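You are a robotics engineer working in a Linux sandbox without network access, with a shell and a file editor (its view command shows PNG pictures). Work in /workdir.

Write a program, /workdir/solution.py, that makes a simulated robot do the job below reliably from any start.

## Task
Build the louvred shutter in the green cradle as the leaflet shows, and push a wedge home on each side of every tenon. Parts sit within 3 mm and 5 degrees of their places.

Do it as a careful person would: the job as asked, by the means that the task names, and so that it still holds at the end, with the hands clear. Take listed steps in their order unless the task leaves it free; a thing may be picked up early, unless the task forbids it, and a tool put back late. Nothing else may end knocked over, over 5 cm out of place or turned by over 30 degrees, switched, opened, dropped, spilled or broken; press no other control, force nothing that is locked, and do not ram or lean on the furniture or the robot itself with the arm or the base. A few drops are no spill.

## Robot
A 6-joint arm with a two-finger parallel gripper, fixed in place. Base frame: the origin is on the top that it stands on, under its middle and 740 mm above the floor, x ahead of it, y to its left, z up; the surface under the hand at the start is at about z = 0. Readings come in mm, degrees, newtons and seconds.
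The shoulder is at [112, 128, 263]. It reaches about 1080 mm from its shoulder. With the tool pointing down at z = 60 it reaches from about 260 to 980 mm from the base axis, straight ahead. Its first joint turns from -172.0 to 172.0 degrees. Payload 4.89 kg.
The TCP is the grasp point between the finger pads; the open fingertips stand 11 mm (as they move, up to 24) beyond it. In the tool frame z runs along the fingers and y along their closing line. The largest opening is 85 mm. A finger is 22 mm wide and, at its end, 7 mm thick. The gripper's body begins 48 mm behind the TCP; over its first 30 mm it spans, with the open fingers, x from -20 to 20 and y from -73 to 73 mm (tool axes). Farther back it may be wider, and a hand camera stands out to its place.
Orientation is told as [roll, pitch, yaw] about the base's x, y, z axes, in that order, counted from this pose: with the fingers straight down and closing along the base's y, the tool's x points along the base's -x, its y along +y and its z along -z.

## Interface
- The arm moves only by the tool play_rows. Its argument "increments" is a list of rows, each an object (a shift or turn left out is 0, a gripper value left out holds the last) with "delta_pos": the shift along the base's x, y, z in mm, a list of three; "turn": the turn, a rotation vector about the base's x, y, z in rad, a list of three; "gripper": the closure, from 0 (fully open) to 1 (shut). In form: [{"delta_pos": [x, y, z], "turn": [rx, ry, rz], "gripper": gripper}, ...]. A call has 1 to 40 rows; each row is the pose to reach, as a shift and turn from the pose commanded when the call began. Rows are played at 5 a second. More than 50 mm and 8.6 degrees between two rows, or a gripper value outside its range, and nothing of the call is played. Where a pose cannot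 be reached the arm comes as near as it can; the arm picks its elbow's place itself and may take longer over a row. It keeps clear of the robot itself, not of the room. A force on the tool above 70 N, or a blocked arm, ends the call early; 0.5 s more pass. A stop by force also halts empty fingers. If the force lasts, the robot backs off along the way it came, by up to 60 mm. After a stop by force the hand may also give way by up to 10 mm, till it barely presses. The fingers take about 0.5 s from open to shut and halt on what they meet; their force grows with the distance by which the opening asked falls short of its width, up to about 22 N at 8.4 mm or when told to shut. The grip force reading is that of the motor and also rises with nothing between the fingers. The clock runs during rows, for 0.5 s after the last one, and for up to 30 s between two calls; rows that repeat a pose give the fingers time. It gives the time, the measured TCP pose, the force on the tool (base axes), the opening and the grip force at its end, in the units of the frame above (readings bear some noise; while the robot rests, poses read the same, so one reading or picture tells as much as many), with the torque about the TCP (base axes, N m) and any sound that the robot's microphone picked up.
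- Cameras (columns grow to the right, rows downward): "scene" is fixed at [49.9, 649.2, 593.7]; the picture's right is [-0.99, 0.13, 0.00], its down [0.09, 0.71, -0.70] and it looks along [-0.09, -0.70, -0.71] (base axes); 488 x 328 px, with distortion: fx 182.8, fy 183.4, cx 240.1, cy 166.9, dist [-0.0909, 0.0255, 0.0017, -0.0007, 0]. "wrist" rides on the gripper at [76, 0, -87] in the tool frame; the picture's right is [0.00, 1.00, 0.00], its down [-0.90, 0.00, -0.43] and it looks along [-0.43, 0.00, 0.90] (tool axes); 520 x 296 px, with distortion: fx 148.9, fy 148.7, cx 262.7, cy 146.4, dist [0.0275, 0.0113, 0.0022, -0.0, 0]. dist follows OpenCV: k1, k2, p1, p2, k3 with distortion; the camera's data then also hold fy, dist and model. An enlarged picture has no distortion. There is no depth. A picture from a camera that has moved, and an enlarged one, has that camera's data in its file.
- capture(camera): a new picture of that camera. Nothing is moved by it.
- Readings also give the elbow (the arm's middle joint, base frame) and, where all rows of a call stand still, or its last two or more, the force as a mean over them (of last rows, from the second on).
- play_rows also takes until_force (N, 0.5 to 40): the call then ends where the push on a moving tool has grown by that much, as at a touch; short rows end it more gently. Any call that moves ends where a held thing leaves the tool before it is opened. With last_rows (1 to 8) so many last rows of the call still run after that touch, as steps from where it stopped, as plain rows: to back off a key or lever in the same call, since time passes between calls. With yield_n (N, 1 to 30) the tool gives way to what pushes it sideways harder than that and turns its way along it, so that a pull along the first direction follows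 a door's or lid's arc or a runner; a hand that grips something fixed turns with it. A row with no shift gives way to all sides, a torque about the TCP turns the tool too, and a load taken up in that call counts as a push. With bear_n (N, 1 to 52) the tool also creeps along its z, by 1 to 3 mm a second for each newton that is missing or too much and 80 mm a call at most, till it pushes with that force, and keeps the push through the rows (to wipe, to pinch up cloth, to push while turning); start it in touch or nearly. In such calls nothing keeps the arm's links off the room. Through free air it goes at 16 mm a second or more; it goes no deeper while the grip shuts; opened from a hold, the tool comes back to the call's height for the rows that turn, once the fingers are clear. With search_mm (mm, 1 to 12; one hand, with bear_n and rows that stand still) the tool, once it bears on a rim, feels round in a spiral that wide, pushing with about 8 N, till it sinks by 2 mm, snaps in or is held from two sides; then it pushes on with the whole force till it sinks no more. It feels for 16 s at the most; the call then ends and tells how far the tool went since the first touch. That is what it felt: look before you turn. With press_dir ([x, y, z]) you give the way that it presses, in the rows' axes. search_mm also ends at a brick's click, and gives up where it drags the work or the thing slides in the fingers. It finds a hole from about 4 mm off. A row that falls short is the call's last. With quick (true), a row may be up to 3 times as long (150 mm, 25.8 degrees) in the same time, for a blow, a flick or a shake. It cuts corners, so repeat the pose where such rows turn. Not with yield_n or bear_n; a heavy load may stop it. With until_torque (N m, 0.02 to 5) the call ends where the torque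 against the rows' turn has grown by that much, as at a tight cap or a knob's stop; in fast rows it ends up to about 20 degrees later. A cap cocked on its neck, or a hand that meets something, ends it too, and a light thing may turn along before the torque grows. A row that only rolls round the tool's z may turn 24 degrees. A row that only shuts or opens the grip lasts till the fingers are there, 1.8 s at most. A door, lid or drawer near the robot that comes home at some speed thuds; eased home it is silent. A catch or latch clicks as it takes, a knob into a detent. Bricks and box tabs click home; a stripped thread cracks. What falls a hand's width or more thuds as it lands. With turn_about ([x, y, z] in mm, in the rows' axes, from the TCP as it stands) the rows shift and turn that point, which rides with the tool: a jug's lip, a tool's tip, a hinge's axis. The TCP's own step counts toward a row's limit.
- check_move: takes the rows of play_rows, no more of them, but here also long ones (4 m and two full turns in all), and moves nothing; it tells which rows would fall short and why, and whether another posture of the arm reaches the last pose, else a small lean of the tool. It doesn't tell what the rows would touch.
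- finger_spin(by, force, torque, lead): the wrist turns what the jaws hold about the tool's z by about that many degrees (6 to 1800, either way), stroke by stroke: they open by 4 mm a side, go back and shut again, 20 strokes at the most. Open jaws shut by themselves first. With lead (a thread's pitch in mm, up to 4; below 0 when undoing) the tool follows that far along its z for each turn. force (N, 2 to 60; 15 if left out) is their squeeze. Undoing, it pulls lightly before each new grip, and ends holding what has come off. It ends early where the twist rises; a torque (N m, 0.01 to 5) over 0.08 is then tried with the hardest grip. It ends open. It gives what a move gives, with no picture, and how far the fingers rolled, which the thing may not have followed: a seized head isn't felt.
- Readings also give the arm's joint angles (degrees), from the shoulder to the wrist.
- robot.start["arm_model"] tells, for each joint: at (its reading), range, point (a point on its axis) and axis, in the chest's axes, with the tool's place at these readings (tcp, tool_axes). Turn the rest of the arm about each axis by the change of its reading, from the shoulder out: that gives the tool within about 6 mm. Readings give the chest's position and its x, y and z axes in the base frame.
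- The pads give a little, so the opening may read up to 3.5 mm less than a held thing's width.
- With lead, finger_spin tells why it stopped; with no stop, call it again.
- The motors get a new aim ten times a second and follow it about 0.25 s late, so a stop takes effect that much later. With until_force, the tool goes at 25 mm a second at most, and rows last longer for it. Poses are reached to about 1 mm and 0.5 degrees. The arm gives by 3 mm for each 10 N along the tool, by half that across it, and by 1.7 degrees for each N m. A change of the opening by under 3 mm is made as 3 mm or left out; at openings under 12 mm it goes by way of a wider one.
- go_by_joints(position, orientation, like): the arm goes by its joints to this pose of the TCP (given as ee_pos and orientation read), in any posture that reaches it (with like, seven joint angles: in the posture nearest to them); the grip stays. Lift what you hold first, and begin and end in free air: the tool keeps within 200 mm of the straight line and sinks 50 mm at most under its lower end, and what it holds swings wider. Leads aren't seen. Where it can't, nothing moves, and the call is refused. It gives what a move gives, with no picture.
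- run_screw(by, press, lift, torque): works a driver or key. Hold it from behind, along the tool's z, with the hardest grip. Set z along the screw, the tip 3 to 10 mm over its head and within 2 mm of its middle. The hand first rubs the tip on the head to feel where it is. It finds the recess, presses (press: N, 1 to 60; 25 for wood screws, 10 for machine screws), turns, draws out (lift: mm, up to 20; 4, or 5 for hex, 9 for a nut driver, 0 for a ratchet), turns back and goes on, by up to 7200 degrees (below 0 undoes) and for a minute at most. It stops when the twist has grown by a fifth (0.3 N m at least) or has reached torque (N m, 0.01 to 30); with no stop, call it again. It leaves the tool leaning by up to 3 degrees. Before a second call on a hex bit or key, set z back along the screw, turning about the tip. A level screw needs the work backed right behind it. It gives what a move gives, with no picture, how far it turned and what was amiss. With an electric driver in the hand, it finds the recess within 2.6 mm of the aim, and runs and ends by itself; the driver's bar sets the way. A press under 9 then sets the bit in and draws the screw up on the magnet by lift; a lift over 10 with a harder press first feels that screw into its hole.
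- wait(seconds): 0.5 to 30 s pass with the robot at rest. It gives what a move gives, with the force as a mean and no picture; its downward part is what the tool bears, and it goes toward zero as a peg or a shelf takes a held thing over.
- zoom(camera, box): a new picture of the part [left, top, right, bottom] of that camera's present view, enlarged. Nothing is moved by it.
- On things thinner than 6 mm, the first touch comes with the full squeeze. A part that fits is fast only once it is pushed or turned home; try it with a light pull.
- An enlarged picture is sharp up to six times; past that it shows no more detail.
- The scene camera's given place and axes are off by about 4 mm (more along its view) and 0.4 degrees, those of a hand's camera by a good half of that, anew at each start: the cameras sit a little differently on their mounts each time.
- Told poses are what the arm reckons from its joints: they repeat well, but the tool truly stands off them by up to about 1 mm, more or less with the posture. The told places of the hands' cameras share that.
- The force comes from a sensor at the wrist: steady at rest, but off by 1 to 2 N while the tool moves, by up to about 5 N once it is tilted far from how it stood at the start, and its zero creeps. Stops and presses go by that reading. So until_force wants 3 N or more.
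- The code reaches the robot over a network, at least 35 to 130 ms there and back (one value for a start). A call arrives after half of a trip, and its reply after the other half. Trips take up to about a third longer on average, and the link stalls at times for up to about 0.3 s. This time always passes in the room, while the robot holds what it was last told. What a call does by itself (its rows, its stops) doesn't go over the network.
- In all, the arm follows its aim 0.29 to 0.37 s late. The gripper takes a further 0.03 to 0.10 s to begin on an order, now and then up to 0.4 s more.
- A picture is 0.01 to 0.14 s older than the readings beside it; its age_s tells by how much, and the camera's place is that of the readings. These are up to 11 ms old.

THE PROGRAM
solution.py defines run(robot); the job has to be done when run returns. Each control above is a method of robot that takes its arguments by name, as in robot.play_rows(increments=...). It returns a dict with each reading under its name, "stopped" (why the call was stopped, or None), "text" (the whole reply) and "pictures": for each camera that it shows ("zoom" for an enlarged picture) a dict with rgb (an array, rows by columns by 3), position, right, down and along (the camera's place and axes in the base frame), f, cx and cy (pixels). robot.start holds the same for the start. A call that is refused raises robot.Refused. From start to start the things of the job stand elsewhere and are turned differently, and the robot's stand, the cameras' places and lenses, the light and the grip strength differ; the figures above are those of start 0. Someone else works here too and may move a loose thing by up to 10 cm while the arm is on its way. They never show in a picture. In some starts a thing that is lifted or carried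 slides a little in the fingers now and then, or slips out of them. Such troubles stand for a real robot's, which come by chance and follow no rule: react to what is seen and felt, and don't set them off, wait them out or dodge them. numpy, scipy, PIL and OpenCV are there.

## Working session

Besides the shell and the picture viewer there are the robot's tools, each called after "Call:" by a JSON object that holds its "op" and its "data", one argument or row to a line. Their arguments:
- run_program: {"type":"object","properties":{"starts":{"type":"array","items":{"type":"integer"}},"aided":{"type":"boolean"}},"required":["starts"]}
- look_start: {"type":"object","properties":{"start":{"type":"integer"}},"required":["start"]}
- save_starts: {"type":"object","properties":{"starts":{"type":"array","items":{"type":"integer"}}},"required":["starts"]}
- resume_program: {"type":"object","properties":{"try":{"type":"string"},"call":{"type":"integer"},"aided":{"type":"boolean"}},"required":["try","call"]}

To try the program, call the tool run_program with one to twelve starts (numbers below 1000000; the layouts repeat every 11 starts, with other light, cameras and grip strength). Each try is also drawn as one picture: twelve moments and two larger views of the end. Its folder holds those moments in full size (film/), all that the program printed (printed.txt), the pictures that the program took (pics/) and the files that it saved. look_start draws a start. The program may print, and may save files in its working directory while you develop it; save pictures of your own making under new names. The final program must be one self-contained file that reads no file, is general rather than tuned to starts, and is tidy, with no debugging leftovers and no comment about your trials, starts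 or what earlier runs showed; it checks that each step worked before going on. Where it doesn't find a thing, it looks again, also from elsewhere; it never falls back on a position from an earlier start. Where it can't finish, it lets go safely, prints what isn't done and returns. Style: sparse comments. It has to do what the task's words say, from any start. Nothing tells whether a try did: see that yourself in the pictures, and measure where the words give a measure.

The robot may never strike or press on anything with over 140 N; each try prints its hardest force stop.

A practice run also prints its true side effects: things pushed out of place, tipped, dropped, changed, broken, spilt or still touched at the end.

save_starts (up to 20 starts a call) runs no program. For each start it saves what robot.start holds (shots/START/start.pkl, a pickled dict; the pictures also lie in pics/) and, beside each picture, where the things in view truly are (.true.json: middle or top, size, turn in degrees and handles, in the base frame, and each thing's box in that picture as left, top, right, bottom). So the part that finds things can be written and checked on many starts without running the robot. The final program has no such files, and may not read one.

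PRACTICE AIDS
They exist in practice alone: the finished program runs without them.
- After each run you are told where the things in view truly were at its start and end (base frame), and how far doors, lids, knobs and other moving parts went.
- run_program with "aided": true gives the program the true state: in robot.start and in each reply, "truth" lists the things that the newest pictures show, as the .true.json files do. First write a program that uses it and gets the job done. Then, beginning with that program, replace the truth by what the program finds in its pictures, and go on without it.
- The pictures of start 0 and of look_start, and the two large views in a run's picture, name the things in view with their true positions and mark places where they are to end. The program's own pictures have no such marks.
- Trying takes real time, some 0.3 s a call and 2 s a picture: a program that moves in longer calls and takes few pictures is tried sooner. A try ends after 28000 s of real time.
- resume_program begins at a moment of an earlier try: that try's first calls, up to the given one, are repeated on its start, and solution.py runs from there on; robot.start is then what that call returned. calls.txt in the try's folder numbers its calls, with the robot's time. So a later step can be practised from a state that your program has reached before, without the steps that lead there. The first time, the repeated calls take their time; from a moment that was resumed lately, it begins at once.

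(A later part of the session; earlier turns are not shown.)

View /workdir/pics/all_scene.png

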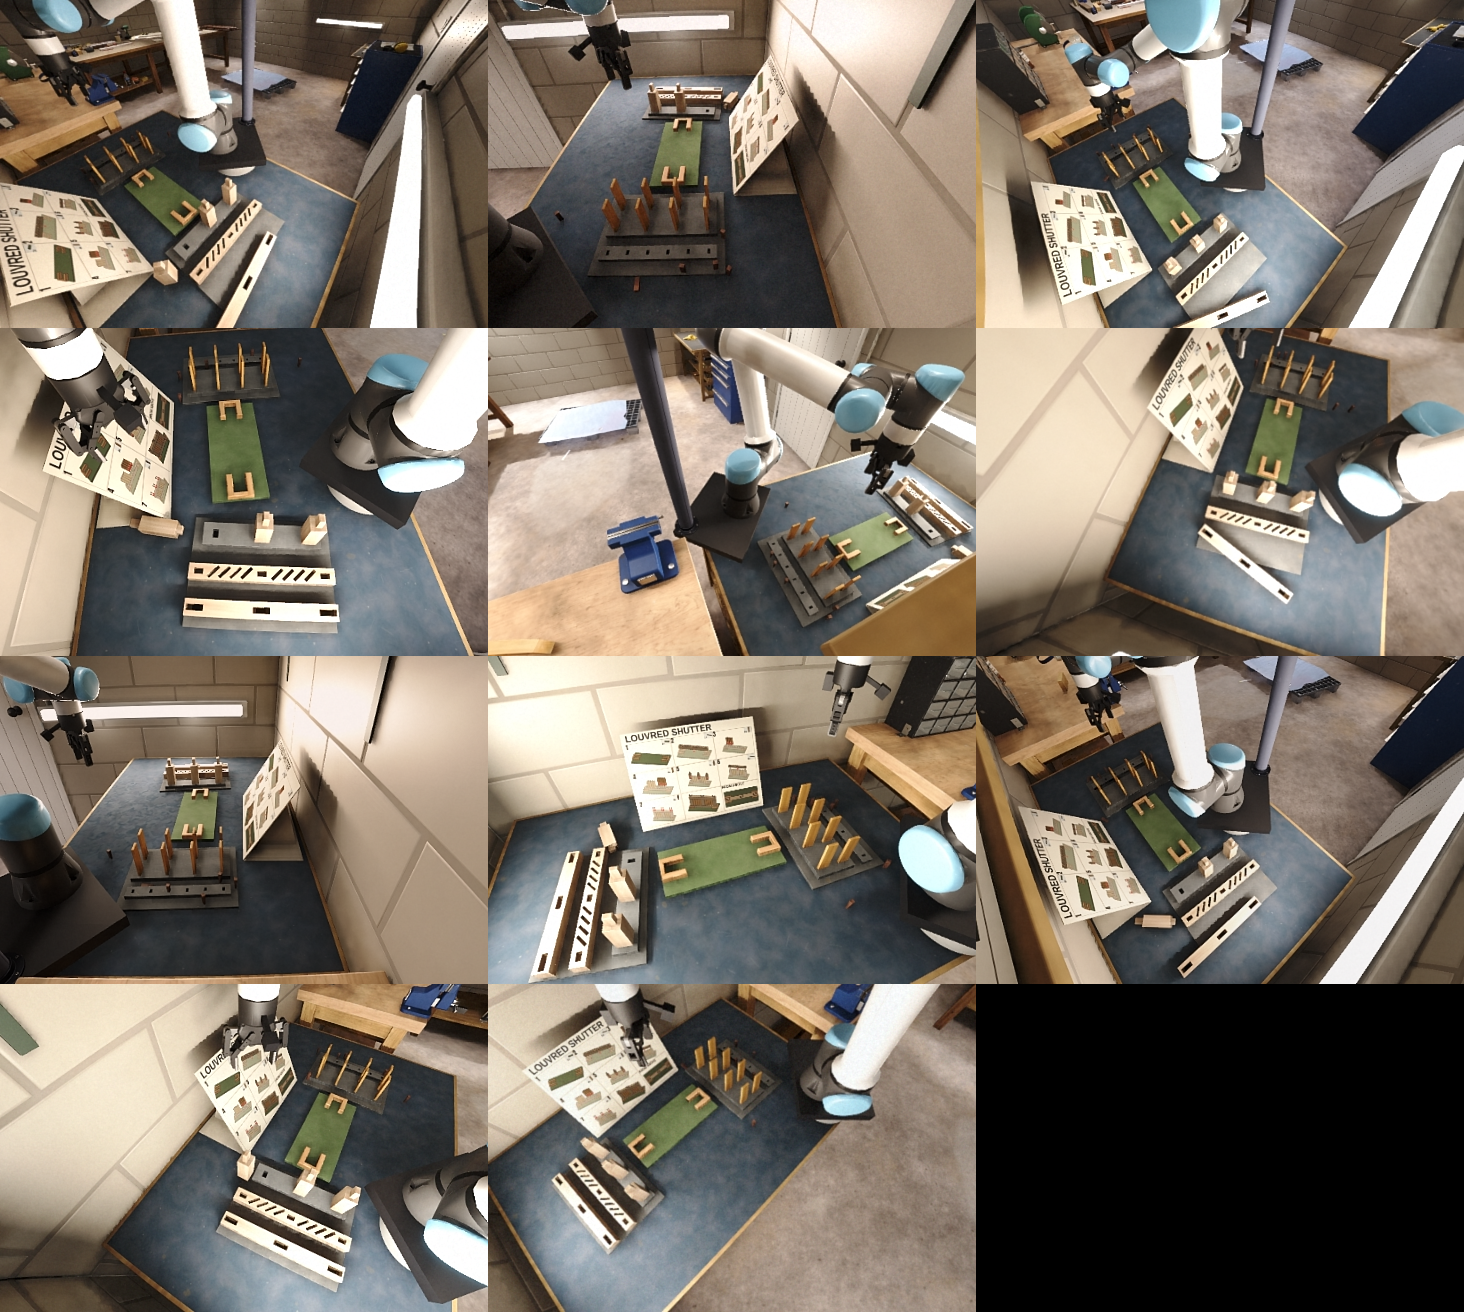

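View /workdir/pics/all_wrist.png

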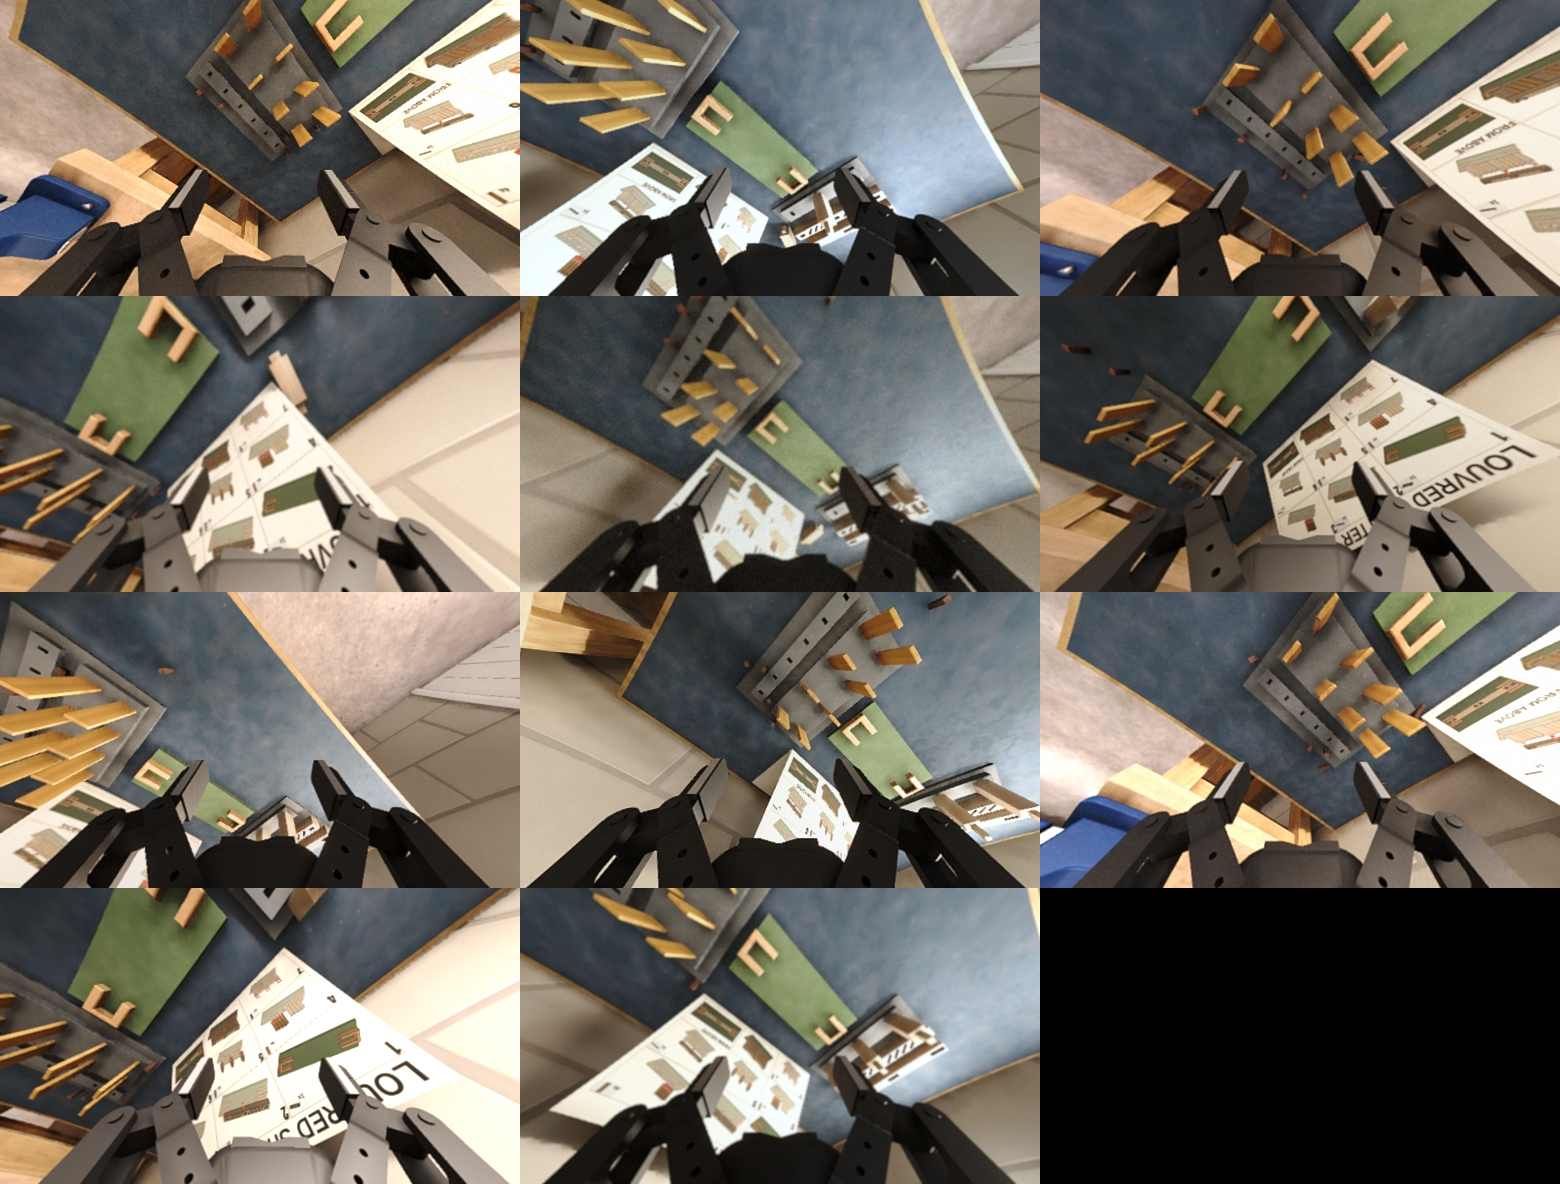

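```bash
cd /workdir; cat > solution.py <<'E'
import numpy as np
def run(robot):
    print([m for m in dir(robot) if not m.startswith('_')])
    r=robot.zoom(camera='scene',box=[125,50,285,180])
    print(r['text']); print({k:(v.shape if k=='rgb' else v) for k,v in r['pictures']['zoom'].items()})
    for b in ([130,70,210,125],[195,60,275,115],[135,115,215,170],[200,100,280,155],[30,160,180,328],[280,110,420,240],[160,160,300,250]):
        r=robot.zoom(camera='scene',box=b)
        print({k:(v.shape if k=='rgb' else v) for k,v in r['pictures']['zoom'].items()})
    print(r.get('truth'))
    print(robot.start.get('truth'))
E
```

```text
(no output)
```

Call:
{"op": "run_program", "data": {
  "starts": [7],
  "aided": true
}}

```text
start 7: the program ran to its end; ended at 1 s after 8 calls; force stops 0; side effects: none; picture: runs/003_start7/film.png
truly, at the start (base frame, mm): lower stile middle [832.0, 387.0, 23.0], turned -53.0 degrees; upper stile middle [891.0, 431.0, 23.0], turned -53.0 degrees; tenoned rail middle [692.0, 419.0, 76.0], turned -143.0 degrees; tenoned rail middle [759.0, 331.0, 76.0], turned -143.0 degrees; tenoned rail middle [959.0, 205.0, 17.0], turned -122.0 degrees; oak slat middle [336.0, 25.0, 64.0], turned -135.0 degrees; oak slat middle [288.0, -23.0, 64.0], turned -135.0 degrees; oak slat middle [392.0, -32.0, 64.0], turned -135.0 degrees; oak slat middle [344.0, -80.0, 64.0], turned -135.0 degrees; oak slat middle [449.0, -88.0, 64.0], turned -135.0 degrees; oak slat middle [401.0, -136.0, 64.0], turned -135.0 degrees; oak slat middle [506.0, -145.0, 64.0], turned -135.0 degrees; oak slat middle [457.0, -193.0, 64.0], turned -135.0 degrees; small walnut wedge middle [164.0, -72.0, 17.0], turned -92.0 degrees; small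 walnut wedge middle [248.0, 104.0, 17.0], turned -38.0 degrees; small walnut wedge middle [357.0, -237.0, 25.0], turned -122.0 degrees
truly, at the end (base frame, mm): lower stile middle [832.0, 387.0, 23.0], turned -53.0 degrees; upper stile middle [891.0, 431.0, 23.0], turned -53.0 degrees; tenoned rail middle [692.0, 419.0, 76.0], turned -143.0 degrees; tenoned rail middle [759.0, 331.0, 76.0], turned -143.0 degrees; tenoned rail middle [959.0, 205.0, 17.0], turned -122.0 degrees; oak slat middle [336.0, 25.0, 64.0], turned -135.0 degrees; oak slat middle [288.0, -23.0, 64.0], turned -135.0 degrees; oak slat middle [392.0, -32.0, 64.0], turned -135.0 degrees; oak slat middle [344.0, -80.0, 64.0], turned -135.0 degrees; oak slat middle [449.0, -88.0, 64.0], turned -135.0 degrees; oak slat middle [401.0, -136.0, 64.0], turned -135.0 degrees; oak slat middle [506.0, -145.0, 64.0], turned -135.0 degrees; oak slat middle [457.0, -193.0, 64.0], turned -135.0 degrees; small walnut wedge middle [164.0, -72.0, 17.0], turned -92.0 degrees; small walnut wedge middle [248.0, 104.0, 17.0], turned -38.0 degrees; small walnut wedge middle [357.0, -237.0, 25.0], turned -122.0 degrees
'small walnut wedge', 'centre': [248.0, 104.0, 17.0], 'size': [9.0, 12.0, 34.0], 'yaw': -38.0, 'tilt': 0, 'foot_top_z': [0.0, 34.0]}, {'name': 'small walnut wedge', 'centre': [357.0, -237.0, 25.0], 'size': [9.0, 12.0, 34.0], 'yaw': -122.0, 'tilt': 0, 'foot_top_z': [8.0, 42.0]}]
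[{'name': 'lower stile', 'centre': [832.0, 387.0, 23.0], 'size': [320.0, 34.0, 30.0], 'yaw': -53.0, 'tilt': 0, 'foot_top_z': [8.0, 38.0]}, {'name': 'upper stile', 'centre': [891.0, 431.0, 23.0], 'size': [320.0, 34.0, 30.0], 'yaw': -53.0, 'tilt': 0, 'foot_top_z': [8.0, 38.0]}, {'name': 'tenoned rail', 'centre': [692.0, 419.0, 76.0], 'size': [36.0, 34.0, 133.0], 'yaw': -143.0, 'tilt': 0, 'foot_top_z': [9.0, 142.0]}, {'name': 'tenoned rail', 'centre': [759.0, 331.0, 76.0], 'size': [36.0, 34.0, 133.0], 'yaw': -143.0, 'tilt': 0, 'foot_top_z': [9.0, 142.0]}, {'name': 'tenoned rail', 'centre': [959.0, 205.0, 17.0], 'size': [36.0, 34.0, 133.0], 'yaw': -122.0, 'tilt': 90, 'foot_top_z': [0.0, 34.0]}, {'name': 'oak slat', 'centre': [336.0, 25.0, 64.0], 'size': [32.0, 7.0, 111.0], 'yaw': -135.0, 'tilt': 0, 'foot_top_z': [8.0, 119.0]}, {'name': 'oak slat', 'centre': [288.0, -23.0, 64.0], 'size': [32.0, 7.0, 111.0], 'yaw': -135.0, 'tilt': 0, 'foot_top_z': [8.0, 119.0]}, {'name': 'oak slat', 'centre': [392.0, -32.0, 64.0], 'size': [32.0, 7.0, 111.0], 'yaw': -135.0, 'tilt': 0, 'foot_top_z': [8.0, 119.0]}, {'name': 'oak slat', 'centre': [344.0, -80.0, 64.0], 'size': [32.0, 7.0, 111.0], 'yaw': -135.0, 'tilt': 0, 'foot_top_z': [8.0, 119.0]}, {'name': 'oak slat', 'centre': [449.0, -88.0, 64.0], 'size': [32.0, 7.0, 111.0], 'yaw': -135.0, 'tilt': 0, 'foot_top_z': [8.0, 119.0]}, {'name': 'oak slat', 'centre': [401.0, -136.0, 64.0], 'size': [32.0, 7.0, 111.0], 'yaw': -135.0, 'tilt': 0, 'foot_top_z': [8.0, 119.0]}, {'name': 'oak slat', 'centre': [506.0, -145.0, 64.0], 'size': [32.0, 7.0, 111.0], 'yaw': -135.0, 'tilt': 0, 'foot_top_z': [8.0, 119.0]}, {'name': 'oak slat', 'centre': [457.0, -193.0, 64.0], 'size': [32.0, 7.0, 111.0], 'yaw': -135.0, 'tilt': 0, 'foot_top_z': [8.0, 119.0]}, {'name': 'small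 walnut wedge', 'centre': [164.0, -72.0, 17.0], 'size': [9.0, 12.0, 34.0], 'yaw': -92.0, 'tilt': 0, 'foot_top_z': [0.0, 34.0]}, {'name': 'small walnut wedge', 'centre': [248.0, 104.0, 17.0], 'size': [9.0, 12.0, 34.0], 'yaw': -38.0, 'tilt': 0, 'foot_top_z': [0.0, 34.0]}, {'name': 'small walnut wedge', 'centre': [357.0, -237.0, 25.0], 'size': [9.0, 12.0, 34.0], 'yaw': -122.0, 'tilt': 0, 'foot_top_z': [8.0, 42.0]}]
```

```bash
cd /workdir; ls -R runs/003_start7; head -c 2500 runs/003_start7/printed.txt; cat runs/003_start7/calls.txt
```

```text
runs/003_start7:
calls.txt
film
film.png
pics
printed.txt
solution.py

runs/003_start7/film:
00_0s.png
01_0s.png
02_0s.png
03_0s.png
04_0s.png
05_0s.png
06_1s.png
07_1s.png
08_1s.png
09_1s.png
10_1s.png
11_1s.png

runs/003_start7/pics:
000_scene.json
000_scene.png
000_wrist.json
000_wrist.png
001_zoom.json
001_zoom.png
002_zoom.json
002_zoom.png
003_zoom.json
003_zoom.png
004_zoom.json
004_zoom.png
005_zoom.json
005_zoom.png
006_zoom.json
006_zoom.png
007_zoom.json
007_zoom.png
008_zoom.json
008_zoom.png
['Refused', 'start']
2.44 times; it has an f, cx and cy of its own
{'position': array([400.4, 499.2, 593.6]), 'right': array([-0.8975, -0.4409,  0.    ]), 'down': array([-0.3132,  0.6376, -0.7038]), 'along': array([ 0.3103, -0.6317, -0.7104]), 'f': 611.4, 'cx': 333.6, 'cy': 295.3, 'age_s': 0.025, 'rgb': (327, 488, 3)}
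{'position': array([400.4, 499.2, 593.6]), 'right': array([-0.8975, -0.4409,  0.    ]), 'down': array([-0.3132,  0.6376, -0.7038]), 'along': array([ 0.3103, -0.6317, -0.7104]), 'f': 1422.2, 'cx': 651.5, 'cy': 565.4, 'age_s': 0.046, 'rgb': (327, 488, 3)}
{'position': array([400.4, 499.2, 593.6]), 'right': array([-0.8975, -0.4409,  0.    ]), 'down': array([-0.3132,  0.6376, -0.7038]), 'along': array([ 0.3103, -0.6317, -0.7104]), 'f': 1444.7, 'cx': 273.8, 'cy': 626.4, 'age_s': 0.043, 'rgb': (327, 488, 3)}
{'position': array([400.4, 499.2, 593.6]), 'right': array([-0.8975, -0.4409,  0.    ]), 'down': array([-0.3132,  0.6376, -0.7038]), 'along': array([ 0.3103, -0.6317, -0.7104]), 'f': 1470.2, 'cx': 631.6, 'cy': 309.5, 'age_s': 0.026, 'rgb': (327, 488, 3)}
{'position': array([400.4, 499.2, 593.6]), 'right': array([-0.8975, -0.4409,  0.    ]), 'down': array([-0.3132,  0.6376, -0.7038]), 'along': array([ 0.3103, -0.6317, -0.7104]), 'f': 1479.7, 'cx': 244.1, 'cy': 397.2, 'age_s': 0.02, 'rgb': (327, 488, 3)}
{'position': array([400.4, 499.2, 593.6]), 'right': array([-0.8975, -0.4409,  0.    ]), 'down': array([-0.3132,  0.6376, -0.7038]), 'along': array([ 0.3103, -0.6317, -0.7104]), 'f': 456.8, 'cx': 496.4, 'cy': 13.8, 'age_s': 0.017, 'rgb': (327, 488, 3)}
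{'position': array([400.4, 499.2, 593.6]), 'right': array([-0.8975, -0.4409,  0.    ]), 'down': array([-0.3132,  0.6376, -0.7038]), 'along': array([ 0.3103, -0.6317, -0.7104]), 'f': 602.9, 'cx': -31.7, 'cy': 143.9, 'age_s': 0.014, 'rgb': (327, 488, 3)}
{'position': array([400.4, 499.2, 593.6]), 'right': array([-0.8975, -0.4409,  0.    ]), 'down': array([-0.3132,  0.6376, -0.7038]), 'along': array([ 0.3103, -0.6317, -0.7104]), 'f': 860.6, 'cx': 279.3, 'cy': 31.4, 'age_s': 0.021, 'rgb': (327, 488, 3)}
[{'name': 'lower stile', 'centre': [832.0, 387.0, 23.0], 'size': [320.0, 34.0, 30.0], 'yaw': -53.0, 'tilt': 0, 'foot_top_z': [8.0, 38.0]}, {'name': 'upper stile', 'centre': [891.0, 431.0, 23.0], 'size': [320.0, 34.0, 30.0], 'yaw': -53.0, 'tilt': 0, 'foot_top_z': [8.0, 38.0]}, {'name': 'tenoned rail', 'centre': [692.0, 419.0, 76.0], 'size': [36.0, 34.0, 133.0], 'yaw': -143.0, 'tilt': 0, 'foot_top_z': [9.0,1 0.1 s zoom
2 0.2 s zoom
3 0.3 s zoom
4 0.5 s zoom
5 0.6 s zoom
6 0.8 s zoom
7 0.9 s zoom
8 1.0 s zoom
```

```bash
cd /workdir; cat > mont.py <<'E'
import sys
from PIL import Image, ImageDraw
import os
def mont(files,out,cols=2,scale=1.0):
    ims=[Image.open(f).convert('RGB') for f in files]
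    if scale!=1: ims=[i.resize((int(i.width*scale),int(i.height*scale)),Image.LANCZOS) for i in ims]
    W=max(i.width for i in ims);H=max(i.height for i in ims)
    rows=(len(ims)+cols-1)//cols
    o=Image.new('RGB',(W*cols,H*rows))
    for k,i in enumerate(ims):
        ImageDraw.Draw(i).text((2,2),os.path.basename(files[k])[:24],fill=(255,255,0))
        o.paste(i,((k%cols)*W,(k//cols)*H))
    o.save(out)
if __name__=='__main__':
    mont(sys.argv[4:],sys.argv[1],int(sys.argv[2]),float(sys.argv[3]))
E
P=runs/003_start7/pics; python3 mont.py pics/m.png 2 1.6 $P/00[2-5]_zoom.png;  python3 mont.py pics/m2.png 2 1.6 $P/00[1678]_zoom.png
```

```text
(no output)
```

View /workdir/pics/m.png

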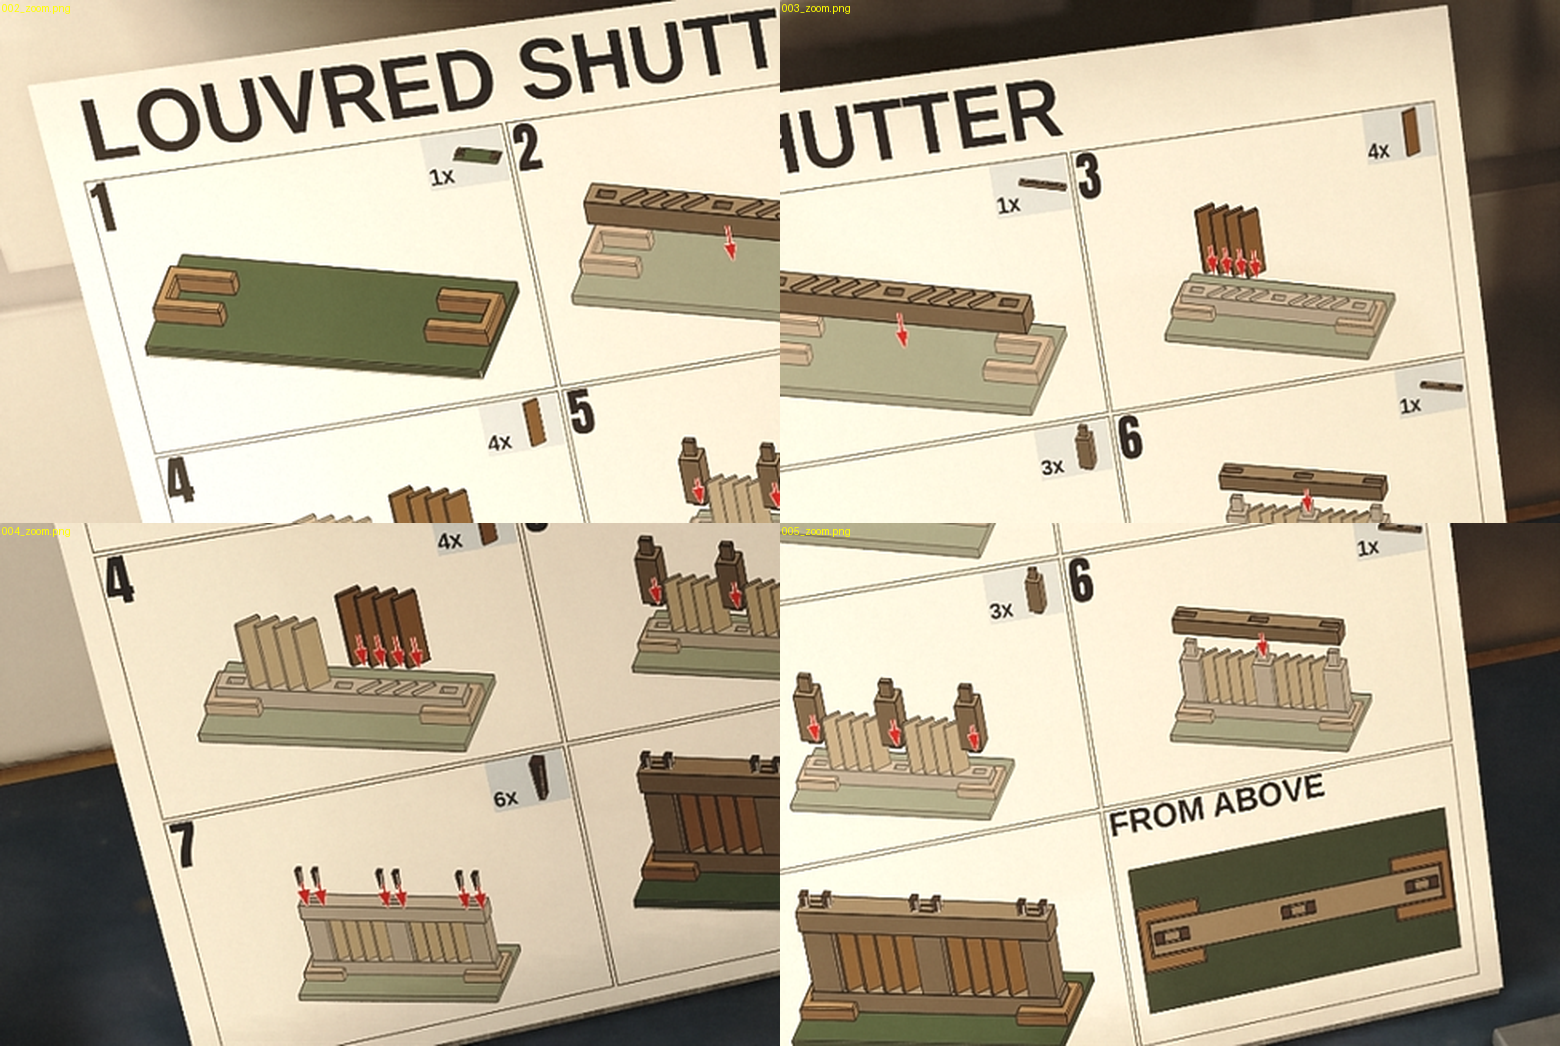

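View /workdir/pics/m2.png

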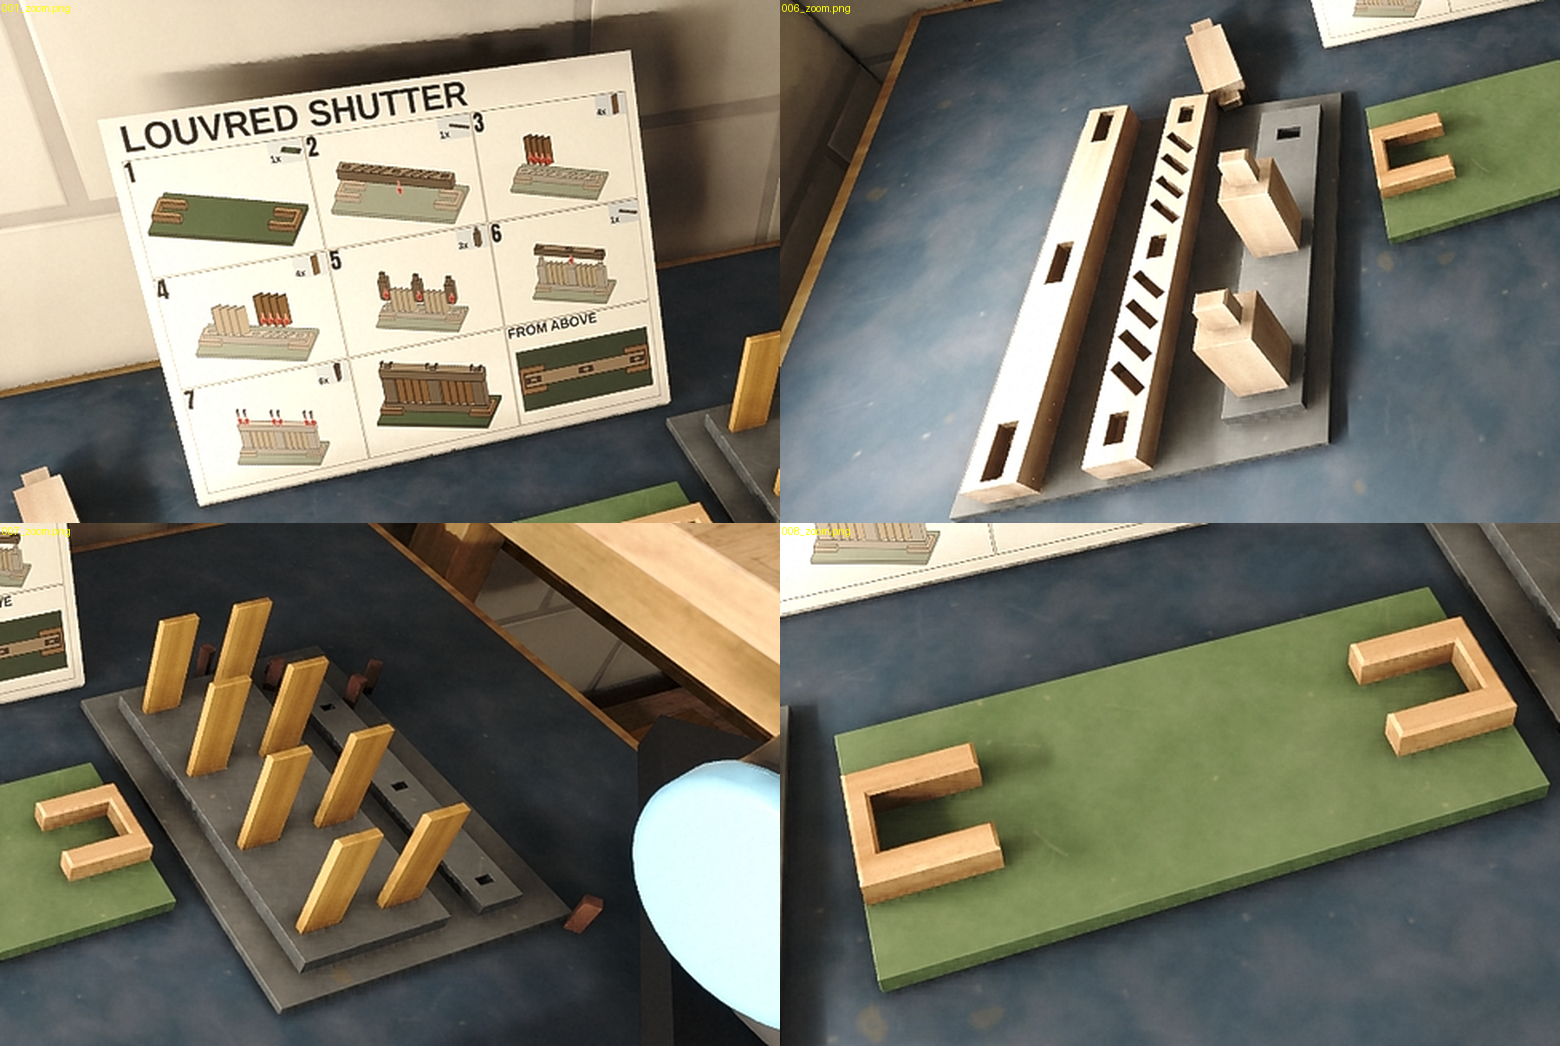

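View /workdir/runs/003_start7/film.png

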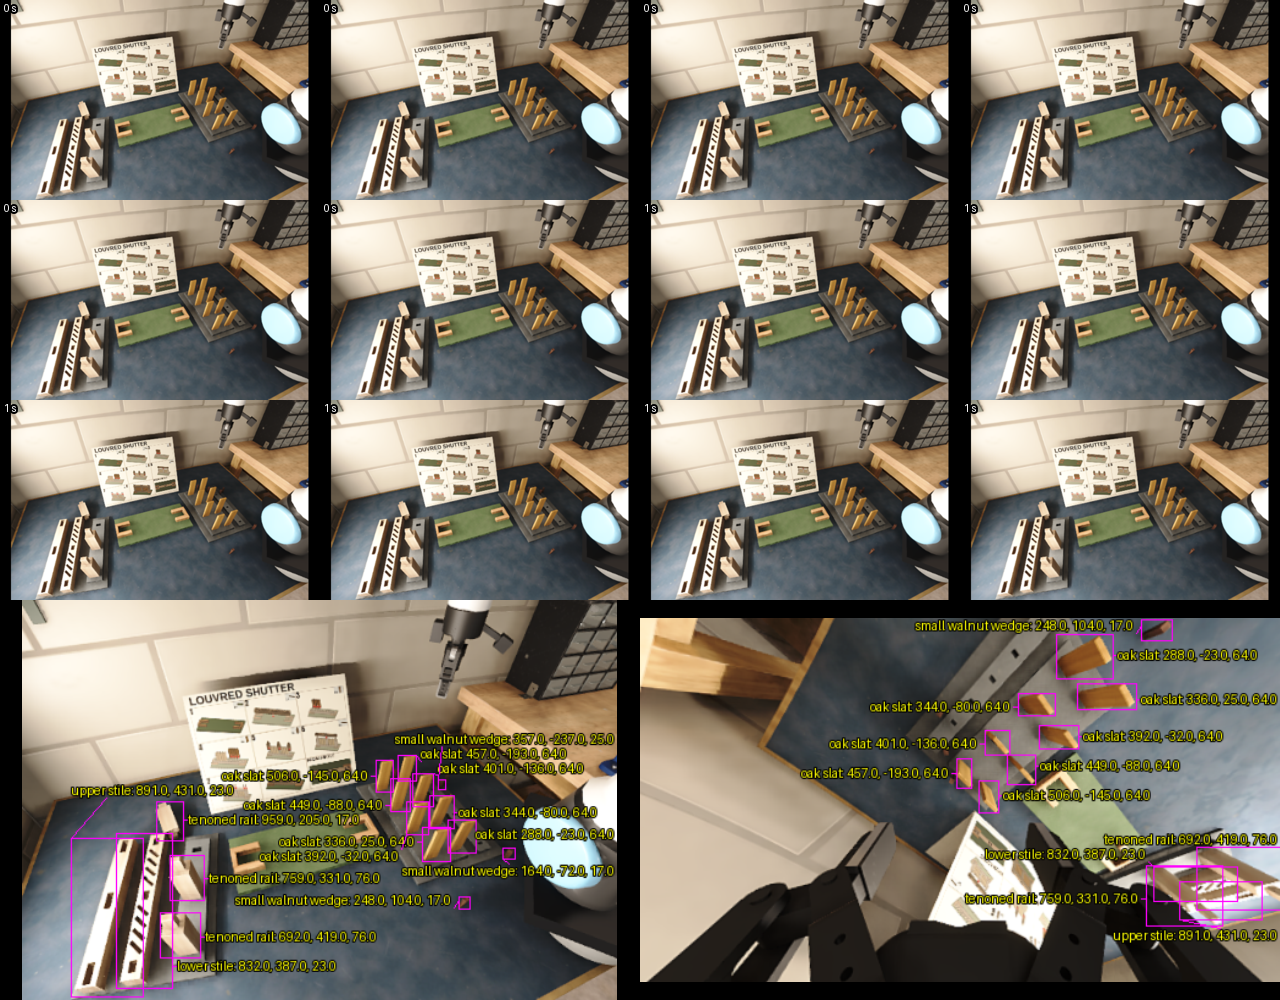

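```bash
cd /workdir; python3 -c "
import pickle,numpy as np
for s in range(11):
    d=pickle.load(open(f'shots/{s}/start.pkl','rb'))
    m=d['arm_model']; print(s,m['range'],m['point'][0],[l for l in d['text'].split('\n') if 'chest' in l or 'joint' in l]); w=d['pictures']['wrist']; print('    ',w['f'],w['fy'],w['cx'],w['cy'],w['dist'])
"
```

```text
0 [[-170.0, 170.0], [-95.0, 112.0], [0.0, 0.0], [2.0, 164.0], [-66.0, 273.0], [-170.0, 170.0], [-175.0, 175.0]] [60.0, 0.0, 0.0] ['joint angles: [-22.3, 3.3, 0.0, 103.5, 106.8, 90.0, -22.3]', 'chest position: [-0.0, 0.1, 263.1]', 'chest axes: [[1.0, 0.0, 0.0], [0.0, 1.0, 0.0], [0.0, 0.0, 1.0]]']
     148.9 148.7 262.7 146.4 [ 0.0275  0.0113  0.0022 -0.      0.    ]
1 [[-170.0, 170.0], [-95.0, 112.0], [0.0, 0.0], [2.0, 164.0], [-66.0, 273.0], [-170.0, 170.0], [-175.0, 175.0]] [60.0, 0.0, 0.0] ['joint angles: [6.2, -1.0, 0.0, 114.2, 113.1, 90.0, 6.2]', 'chest position: [0.1, 0.0, 263.0]', 'chest axes: [[1.0, 0.0, 0.0], [0.0, 1.0, 0.0], [0.0, 0.0, 1.0]]']
     148.9 148.7 262.7 146.4 [ 0.0275  0.0113  0.0022 -0.      0.    ]
2 [[-170.0, 170.0], [-95.0, 112.0], [0.0, 0.0], [2.0, 164.0], [-66.0, 273.0], [-170.0, 170.0], [-175.0, 175.0]] [60.0, 0.0, 0.0] ['joint angles: [-22.3, 0.6, 0.0, 119.6, 120.2, 90.0, -22.3]', 'chest position: [0.2, -0.0, 263.0]', 'chest axes: [[1.0, 0.0, 0.0], [0.0, 1.0, 0.0], [0.0, 0.0, 1.0]]']
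     148.9 148.7 262.7 146.4 [ 0.0275  0.0113  0.0022 -0.      0.    ]
3 [[-170.0, 170.0], [-95.0, 112.0], [0.0, 0.0], [2.0, 164.0], [-66.0, 273.0], [-170.0, 170.0], [-175.0, 175.0]] [60.0, 0.0, 0.0] ['joint angles: [36.5, 7.6, 0.0, 110.1, 117.7, 90.0, 36.5]', 'chest position: [0.2, -0.2, 263.0]', 'chest axes: [[1.0, 0.0, 0.0], [0.0, 1.0, 0.0], [0.0, 0.0, 1.0]]']
     148.9 148.7 262.7 146.4 [ 0.0275  0.0113  0.0022 -0.      0.    ]
4 [[-170.0, 170.0], [-95.0, 112.0], [0.0, 0.0], [2.0, 164.0], [-66.0, 273.0], [-170.0, 170.0], [-175.0, 175.0]] [60.0, 0.0, 0.0] ['joint angles: [-13.6, -17.6, 0.0, 119.7, 102.1, 90.0, -13.6]', 'chest position: [0.0, -0.1, 263.1]', 'chest axes: [[1.0, 0.0, 0.0], [0.0, 1.0, 0.0], [0.0, 0.0, 1.0]]']
     148.9 148.7 262.7 146.4 [ 0.0275  0.0113  0.0022 -0.      0.    ]
5 [[-170.0, 170.0], [-95.0, 112.0], [0.0, 0.0], [2.0, 164.0], [-66.0, 273.0], [-170.0, 170.0], [-175.0, 175.0]] [60.0, 0.0, 0.0] ['joint angles: [14.3, -14.4, 0.0, 119.8, 105.5, 90.1, 14.3]', 'chest position: [0.1, -0.1, 263.0]', 'chest axes: [[1.0, 0.0, 0.0], [0.0, 1.0, 0.0], [0.0, 0.0, 1.0]]']
     148.9 148.7 262.7 146.4 [ 0.0275  0.0113  0.0022 -0.      0.    ]
6 [[-170.0, 170.0], [-95.0, 112.0], [0.0, 0.0], [2.0, 164.0], [-66.0, 273.0], [-170.0, 170.0], [-175.0, 175.0]] [60.0, 0.0, 0.0] ['joint angles: [31.8, -10.3, 0.0, 125.6, 115.3, 90.4, 31.5]', 'chest position: [0.0, 0.3, 263.1]', 'chest axes: [[1.0, 0.0, 0.0], [0.0, 1.0, 0.0], [0.0, 0.0, 1.0]]']
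     148.9 148.7 262.7 146.4 [ 0.0275  0.0113  0.0022 -0.      0.    ]
7 [[-170.0, 170.0], [-95.0, 112.0], [0.0, 0.0], [2.0, 164.0], [-66.0, 273.0], [-170.0, 170.0], [-175.0, 175.0]] [60.0, 0.0, 0.0] ['joint angles: [-47.2, -11.4, 0.0, 118.5, 107.1, 90.0, -47.2]', 'chest position: [-0.1, 0.1, 263.0]', 'chest axes: [[1.0, 0.0, 0.0], [0.0, 1.0, 0.0], [0.0, 0.0, 1.0]]']
     148.9 148.7 262.7 146.4 [ 0.0275  0.0113  0.0022 -0.      0.    ]
8 [[-170.0, 170.0], [-95.0, 112.0], [0.0, 0.0], [2.0, 164.0], [-66.0, 273.0], [-170.0, 170.0], [-175.0, 175.0]] [60.0, 0.0, 0.0] ['joint angles: [-36.5, 6.0, 0.0, 108.5, 114.6, 90.0, -36.5]', 'chest position: [-0.1, -0.1, 263.1]', 'chest axes: [[1.0, 0.0002, 0.0], [-0.0002, 1.0, 0.0], [0.0, 0.0, 1.0]]']
     148.9 148.7 262.7 146.4 [ 0.0275  0.0113  0.0022 -0.      0.    ]
9 [[-170.0, 170.0], [-95.0, 112.0], [0.0, 0.0], [2.0, 164.0], [-66.0, 273.0], [-170.0, 170.0], [-175.0, 175.0]] [60.0, 0.0, 0.0] ['joint angles: [27.3, 9.2, 0.0, 106.2, 115.5, 90.0, 27.2]', 'chest position: [-0.2, -0.0, 263.0]', 'chest axes: [[1.0, 0.0, 0.0], [0.0, 1.0, 0.0], [0.0, 0.0, 1.0]]']
     148.9 148.7 262.7 146.4 [ 0.0275  0.0113  0.0022 -0.      0.    ]
10 [[-170.0, 170.0], [-95.0, 112.0], [0.0, 0.0], [2.0, 164.0], [-66.0, 273.0], [-170.0, 170.0], [-175.0, 175.0]] [60.0, 0.0, 0.0] ['joint angles: [-6.7, 7.4, 0.0, 98.3, 105.8, 90.0, -6.7]', 'chest position: [-0.0, -0.1, 262.9]', 'chest axes: [[1.0, 0.0, 0.0], [0.0, 1.0, 0.0], [0.0, 0.0, 1.0]]']
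     148.9 148.7 262.7 146.4 [ 0.0275  0.0113  0.0022 -0.      0.    ]
```

```bash
cd /workdir; mkdir -p dev; cat > dev/base0.py <<'E'
import numpy as np, time, pickle
from scipy.spatial.transform import Rotation as Rot
R0=np.diag([-1.,1,-1])
def rv(v): return Rot.from_rotvec(np.asarray(v,float)).as_matrix()
def rz(d): return rv([0,0,np.radians(d)])
def ry(d): return rv([0,np.radians(d),0])
def rx(d): return rv([np.radians(d),0,0])
def logr(R): return Rot.from_matrix(R).as_rotvec()
def from_rpy(o): return rz(o[2])@ry(o[1])@rx(o[0])@R0
def to_rpy(R): return Rot.from_matrix(R@R0).as_euler('xyz',degrees=True)
def unit(v): v=np.asarray(v,float); return v/np.linalg.norm(v)
CAM_P=np.array([76,0,-87.]); CAM_R=np.array([[0,1,0],[-.9026,0,-.4305],[-.4305,0,.9026]]).T
class A:
    def __init__(s,robot):
        s.r=robot; s.take(robot.start); s.cp,s.cR=s.p.copy(),s.R.copy(); s.g=0.; s.log=[]
    def take(s,r):
        s.last=r
        if 'ee_pos' in r:
            s.p=np.array(r['ee_pos'],float); s.R=from_rpy(r['orientation'])
        return r
    def go(s,p,R=None,g=None,step=40,astep=7,hold=0,**kw):
        p=np.asarray(p,float); R=s.cR if R is None else R
        w=logr(R@s.cR.T); d=p-s.cp
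        n=max(1,int(np.ceil(max(np.linalg.norm(d)/step,np.degrees(np.linalg.norm(w))/astep))))
        if g is not None: s.g=g
        done=0
        while done<n:
            m=min(40-hold,n-done)
            rows=[dict(delta_pos=list(map(float,d*k/n)),turn=list(map(float,w*k/n)),gripper=float(s.g)) for k in range(1,m+1)]
            rows+=[rows[-1]]*hold
            r=s.take(s.r.play_rows(increments=rows,**kw)); done+=m
            if r['stopped']: print('STOP',r['stopped']); s.cp,s.cR=s.p.copy(),s.R.copy(); return r
        s.cp,s.cR=p,R
        return r
    def zoom(s,X,half,tag=''):
        cp=s.p+s.R@CAM_P; c=(s.R@CAM_R).T@(np.asarray(X,float)-cp)
        x,y=c[0]/c[2],c[1]/c[2]; r2=x*x+y*y; k=1+.0275*r2+.0113*r2*r2
        u,v=262.7+148.9*x*k,146.4+148.7*y*k; h=half/c[2]*148.9
        b=[int(max(0,u-h*1.757)),int(max(0,v-h)),int(min(520,u+h*1.757)),int(min(296,v+h))]
        r=s.r.zoom(camera='wrist',box=b); z=r['pictures']['zoom']
        s.log.append(dict(tag=tag,pic=z,p=s.p.copy(),R=s.R.copy(),box=b,truth=r.get('truth')))
        return z
    def view(s,X,dist,yaw,pitch=0,g=None):
        R=rz(yaw)@ry(pitch)@R0
        cam=np.asarray(X,float)-dist*(R@CAM_R)[:,2]
        return s.go(cam-R@CAM_P,R,g=g)
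    def save(s): pickle.dump(s.log,open('log.pkl','wb'))
E
cat > dev/e1.py <<'E'
def run(robot):
    a=A(robot)
    def rep(t):
        r=a.last; print(t,'cmd',a.cp.round(1),to_rpy(a.cR).round(2),'meas',a.p,r['orientation'],r['time_s'],r['contact_force'],list(r.get('pictures',{})))
    a.go([350,300,330],rz(36)@R0); rep('a'); print(a.last['text']); print([k for k in a.last])
    L=np.array([69,393,38.]); U=np.array([26,453,38.]); ax=np.array([np.cos(np.radians(36)),np.sin(np.radians(36)),0])
    for yaw in (126,):
      for t in (120,0,-120):
        a.view((L+U)/2+ax*t,290,yaw,25.5); rep('v')
        a.zoom(L+ax*t,42,'L'); a.zoom(U+ax*t,42,'U')
    a.view([337,461,20],300,126,25.5); rep('rail'); a.zoom([337,461,20],75,'rail')
    a.view([124,319,90],280,140,-10); rep('rail'); a.zoom([124,319,90],80,'rail')
    a.go([400,0,300],rz(0)@R0)
    a.view([408,-305,17],200,-42,0); rep('w'); a.zoom([408,-305,17],40,'w')
    a.view([408,-305,17],220,-42,-25); rep('w'); a.zoom([408,-305,17],40,'w')
    a.go(a.cp+[0,0,120])
    a.view([520,-200,17],380,-45,25); rep('w'); a.zoom([520,-200,17],200,'w')
    a.save()
E
cat dev/base0.py dev/e1.py > solution.py
```

```text
(no output)
```

Call:
{"op": "run_program", "data": {
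  "starts": [3]
}}

```text
start 3: the program ran to its end; ended at 26 s after 22 calls; force stops 0; side effects: none; picture: runs/004_start3/film.png
truly, at the start (base frame, mm): lower stile middle [69.0, 393.0, 23.0], turned 36.0 degrees; upper stile middle [26.0, 453.0, 23.0], turned 36.0 degrees; tenoned rail middle [35.0, 254.0, 76.0], turned -54.0 degrees; tenoned rail middle [124.0, 319.0, 76.0], turned -54.0 degrees; tenoned rail middle [337.0, 461.0, 19.0], turned 121.0 degrees; oak slat middle [435.0, -124.0, 64.0], turned -45.0 degrees; oak slat middle [483.0, -172.0, 64.0], turned -45.0 degrees; oak slat middle [491.0, -67.0, 64.0], turned -45.0 degrees; oak slat middle [540.0, -115.0, 64.0], turned -45.0 degrees; oak slat middle [548.0, -11.0, 64.0], turned -45.0 degrees; oak slat middle [596.0, -59.0, 64.0], turned -45.0 degrees; oak slat middle [605.0, 46.0, 64.0], turned -45.0 degrees; oak slat middle [653.0, -2.0, 64.0], turned -45.0 degrees; small walnut wedge middle [408.0, -305.0, 17.0], turned -132.0 degrees; small walnut wedge middle [568.0, -224.0, 25.0], turned -37.0 degrees; small walnut wedge middle [658.0, -71.0, 25.0], turned 134.0 degrees
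truly, at the end (base frame, mm): lower stile middle [69.0, 393.0, 23.0], turned 36.0 degrees; upper stile middle [26.0, 453.0, 23.0], turned 36.0 degrees; tenoned rail middle [35.0, 254.0, 76.0], turned -54.0 degrees; tenoned rail middle [124.0, 319.0, 76.0], turned -54.0 degrees; tenoned rail middle [337.0, 461.0, 19.0], turned 121.0 degrees; oak slat middle [435.0, -124.0, 64.0], turned -45.0 degrees; oak slat middle [483.0, -172.0, 64.0], turned -45.0 degrees; oak slat middle [491.0, -67.0, 64.0], turned -45.0 degrees; oak slat middle [540.0, -115.0, 64.0], turned -45.0 degrees; oak slat middle [548.0, -11.0, 64.0], turned -45.0 degrees; oak slat middle [596.0, -59.0, 64.0], turned -45.0 degrees; oak slat middle [605.0, 46.0, 64.0], turned -45.0 degrees; oak slat middle [653.0, -2.0, 64.0], turned -45.0 degrees; small walnut wedge middle [408.0, -305.0, 17.0], turned -132.0 degrees; small walnut wedge middle [568.0, -224.0, 25.0], turned -37.0 degrees; small walnut wedge middle [658.0, -71.0, 25.0], turned 134.0 degrees
a cmd [350. 300. 330.] [ 0.  0. 36.] meas [349.6 300.2 330. ] [0.1, -0.3, 35.9] 1.9 [-0.3, 0.5, -0.2] []
time_s: 1.9
ee_pos: [349.6, 300.2, 330.0]
orientation: [0.1, -0.3, 35.9]
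contact_force: [-0.3, 0.5, -0.2]
ft_torque: [-0.05, -0.02, -0.01]
gripper_width: 85.3
grip_force: 0.0
joint angles: [27.2, -11.3, 0.0, 117.3, 106.2, 89.8, -8.7]
elbow: [-16.9, -32.1, 680.1]
joints allow a turn about the tool's z of: [180.0, -160.0]
chest position: [0.2, -0.2, 263.0]
chest axes: [[1.0, 0.0, 0.0], [0.0, 1.0, 0.0], [0.0, 0.0, 1.0]]
['stopped', 'text', 'time_s', 'ee_pos', 'orientation', 'contact_force', 'ft_torque', 'gripper_width', 'grip_force', 'joint angles', 'elbow', "joints allow a turn about the tool's z of", 'chest position', 'chest axes', 'pictures']
v cmd [126.3 518.7 216.8] [  0.   25.5 126. ] meas [126.1 518.8 216.5] [0.2, 25.4, 126.1] 5.3 [0.5, 0.7, 1.7] []
v cmd [ 29.2 448.2 216.8] [  0.   25.5 126. ] meas [ 29.2 448.3 217. ] [0.0, 25.3, 126.0] 6.9 [0.1, 0.5, 1.3] []
v cmd [-67.9 377.7 216.8] [  0.   25.5 126. ] meas [-67.6 377.6 216.5] [0.0, 25.3, 126.0] 8.5 [1.3, 1.1, 1.4] []
rail cmd [318.7 486.2 208.8] [  0.   25.5 126. ] meas [319.4 486.8 208.5] [0.3, 25.2, 126.0] 11.5 [0.7, 0.5, 1.6] []
rail cmd [179.6 272.3 245.5] [  0. -10. 140.] meas [200.6 305.7 239.9] [0.5, -4.6, 138.0] 13.4 [-0.1, 0.4, -0.6] []
w cmd [ 400.5 -298.2  110.5] [  0.   0. -42.] meas [ 421.7 -265.3  104.6] [0.0, 5.5, -44.3] 20.8 [-0.9, 0.8, 1.0] []
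w cmd [ 360.4 -262.1  110.2] [  0. -25. -42.] meas [ 381.6 -228.9  104.5] [1.0, -19.4, -44.3] 22.3 [0.2, -0.3, 1.3] []
w cmd [ 540.4 -220.4  286. ] [  0.  25. -45.] meas [ 561.6 -186.4  280.2] [-1.1, 30.2, -47.6] 25.9 [-0.3, -0.1, -0.9] []
```

Call:
{"op": "save_starts", "data": {
  "starts": [11,14,18,1000,54321]
}}

```text
shots/11: start.pkl, pics/000_scene.true.json, pics/000_wrist.true.json
shots/14: start.pkl, pics/000_scene.true.json, pics/000_wrist.true.json
shots/18: start.pkl, pics/000_scene.true.json, pics/000_wrist.true.json
shots/1000: start.pkl, pics/000_scene.true.json, pics/000_wrist.true.json
shots/54321: start.pkl, pics/000_scene.true.json, pics/000_wrist.true.json
```

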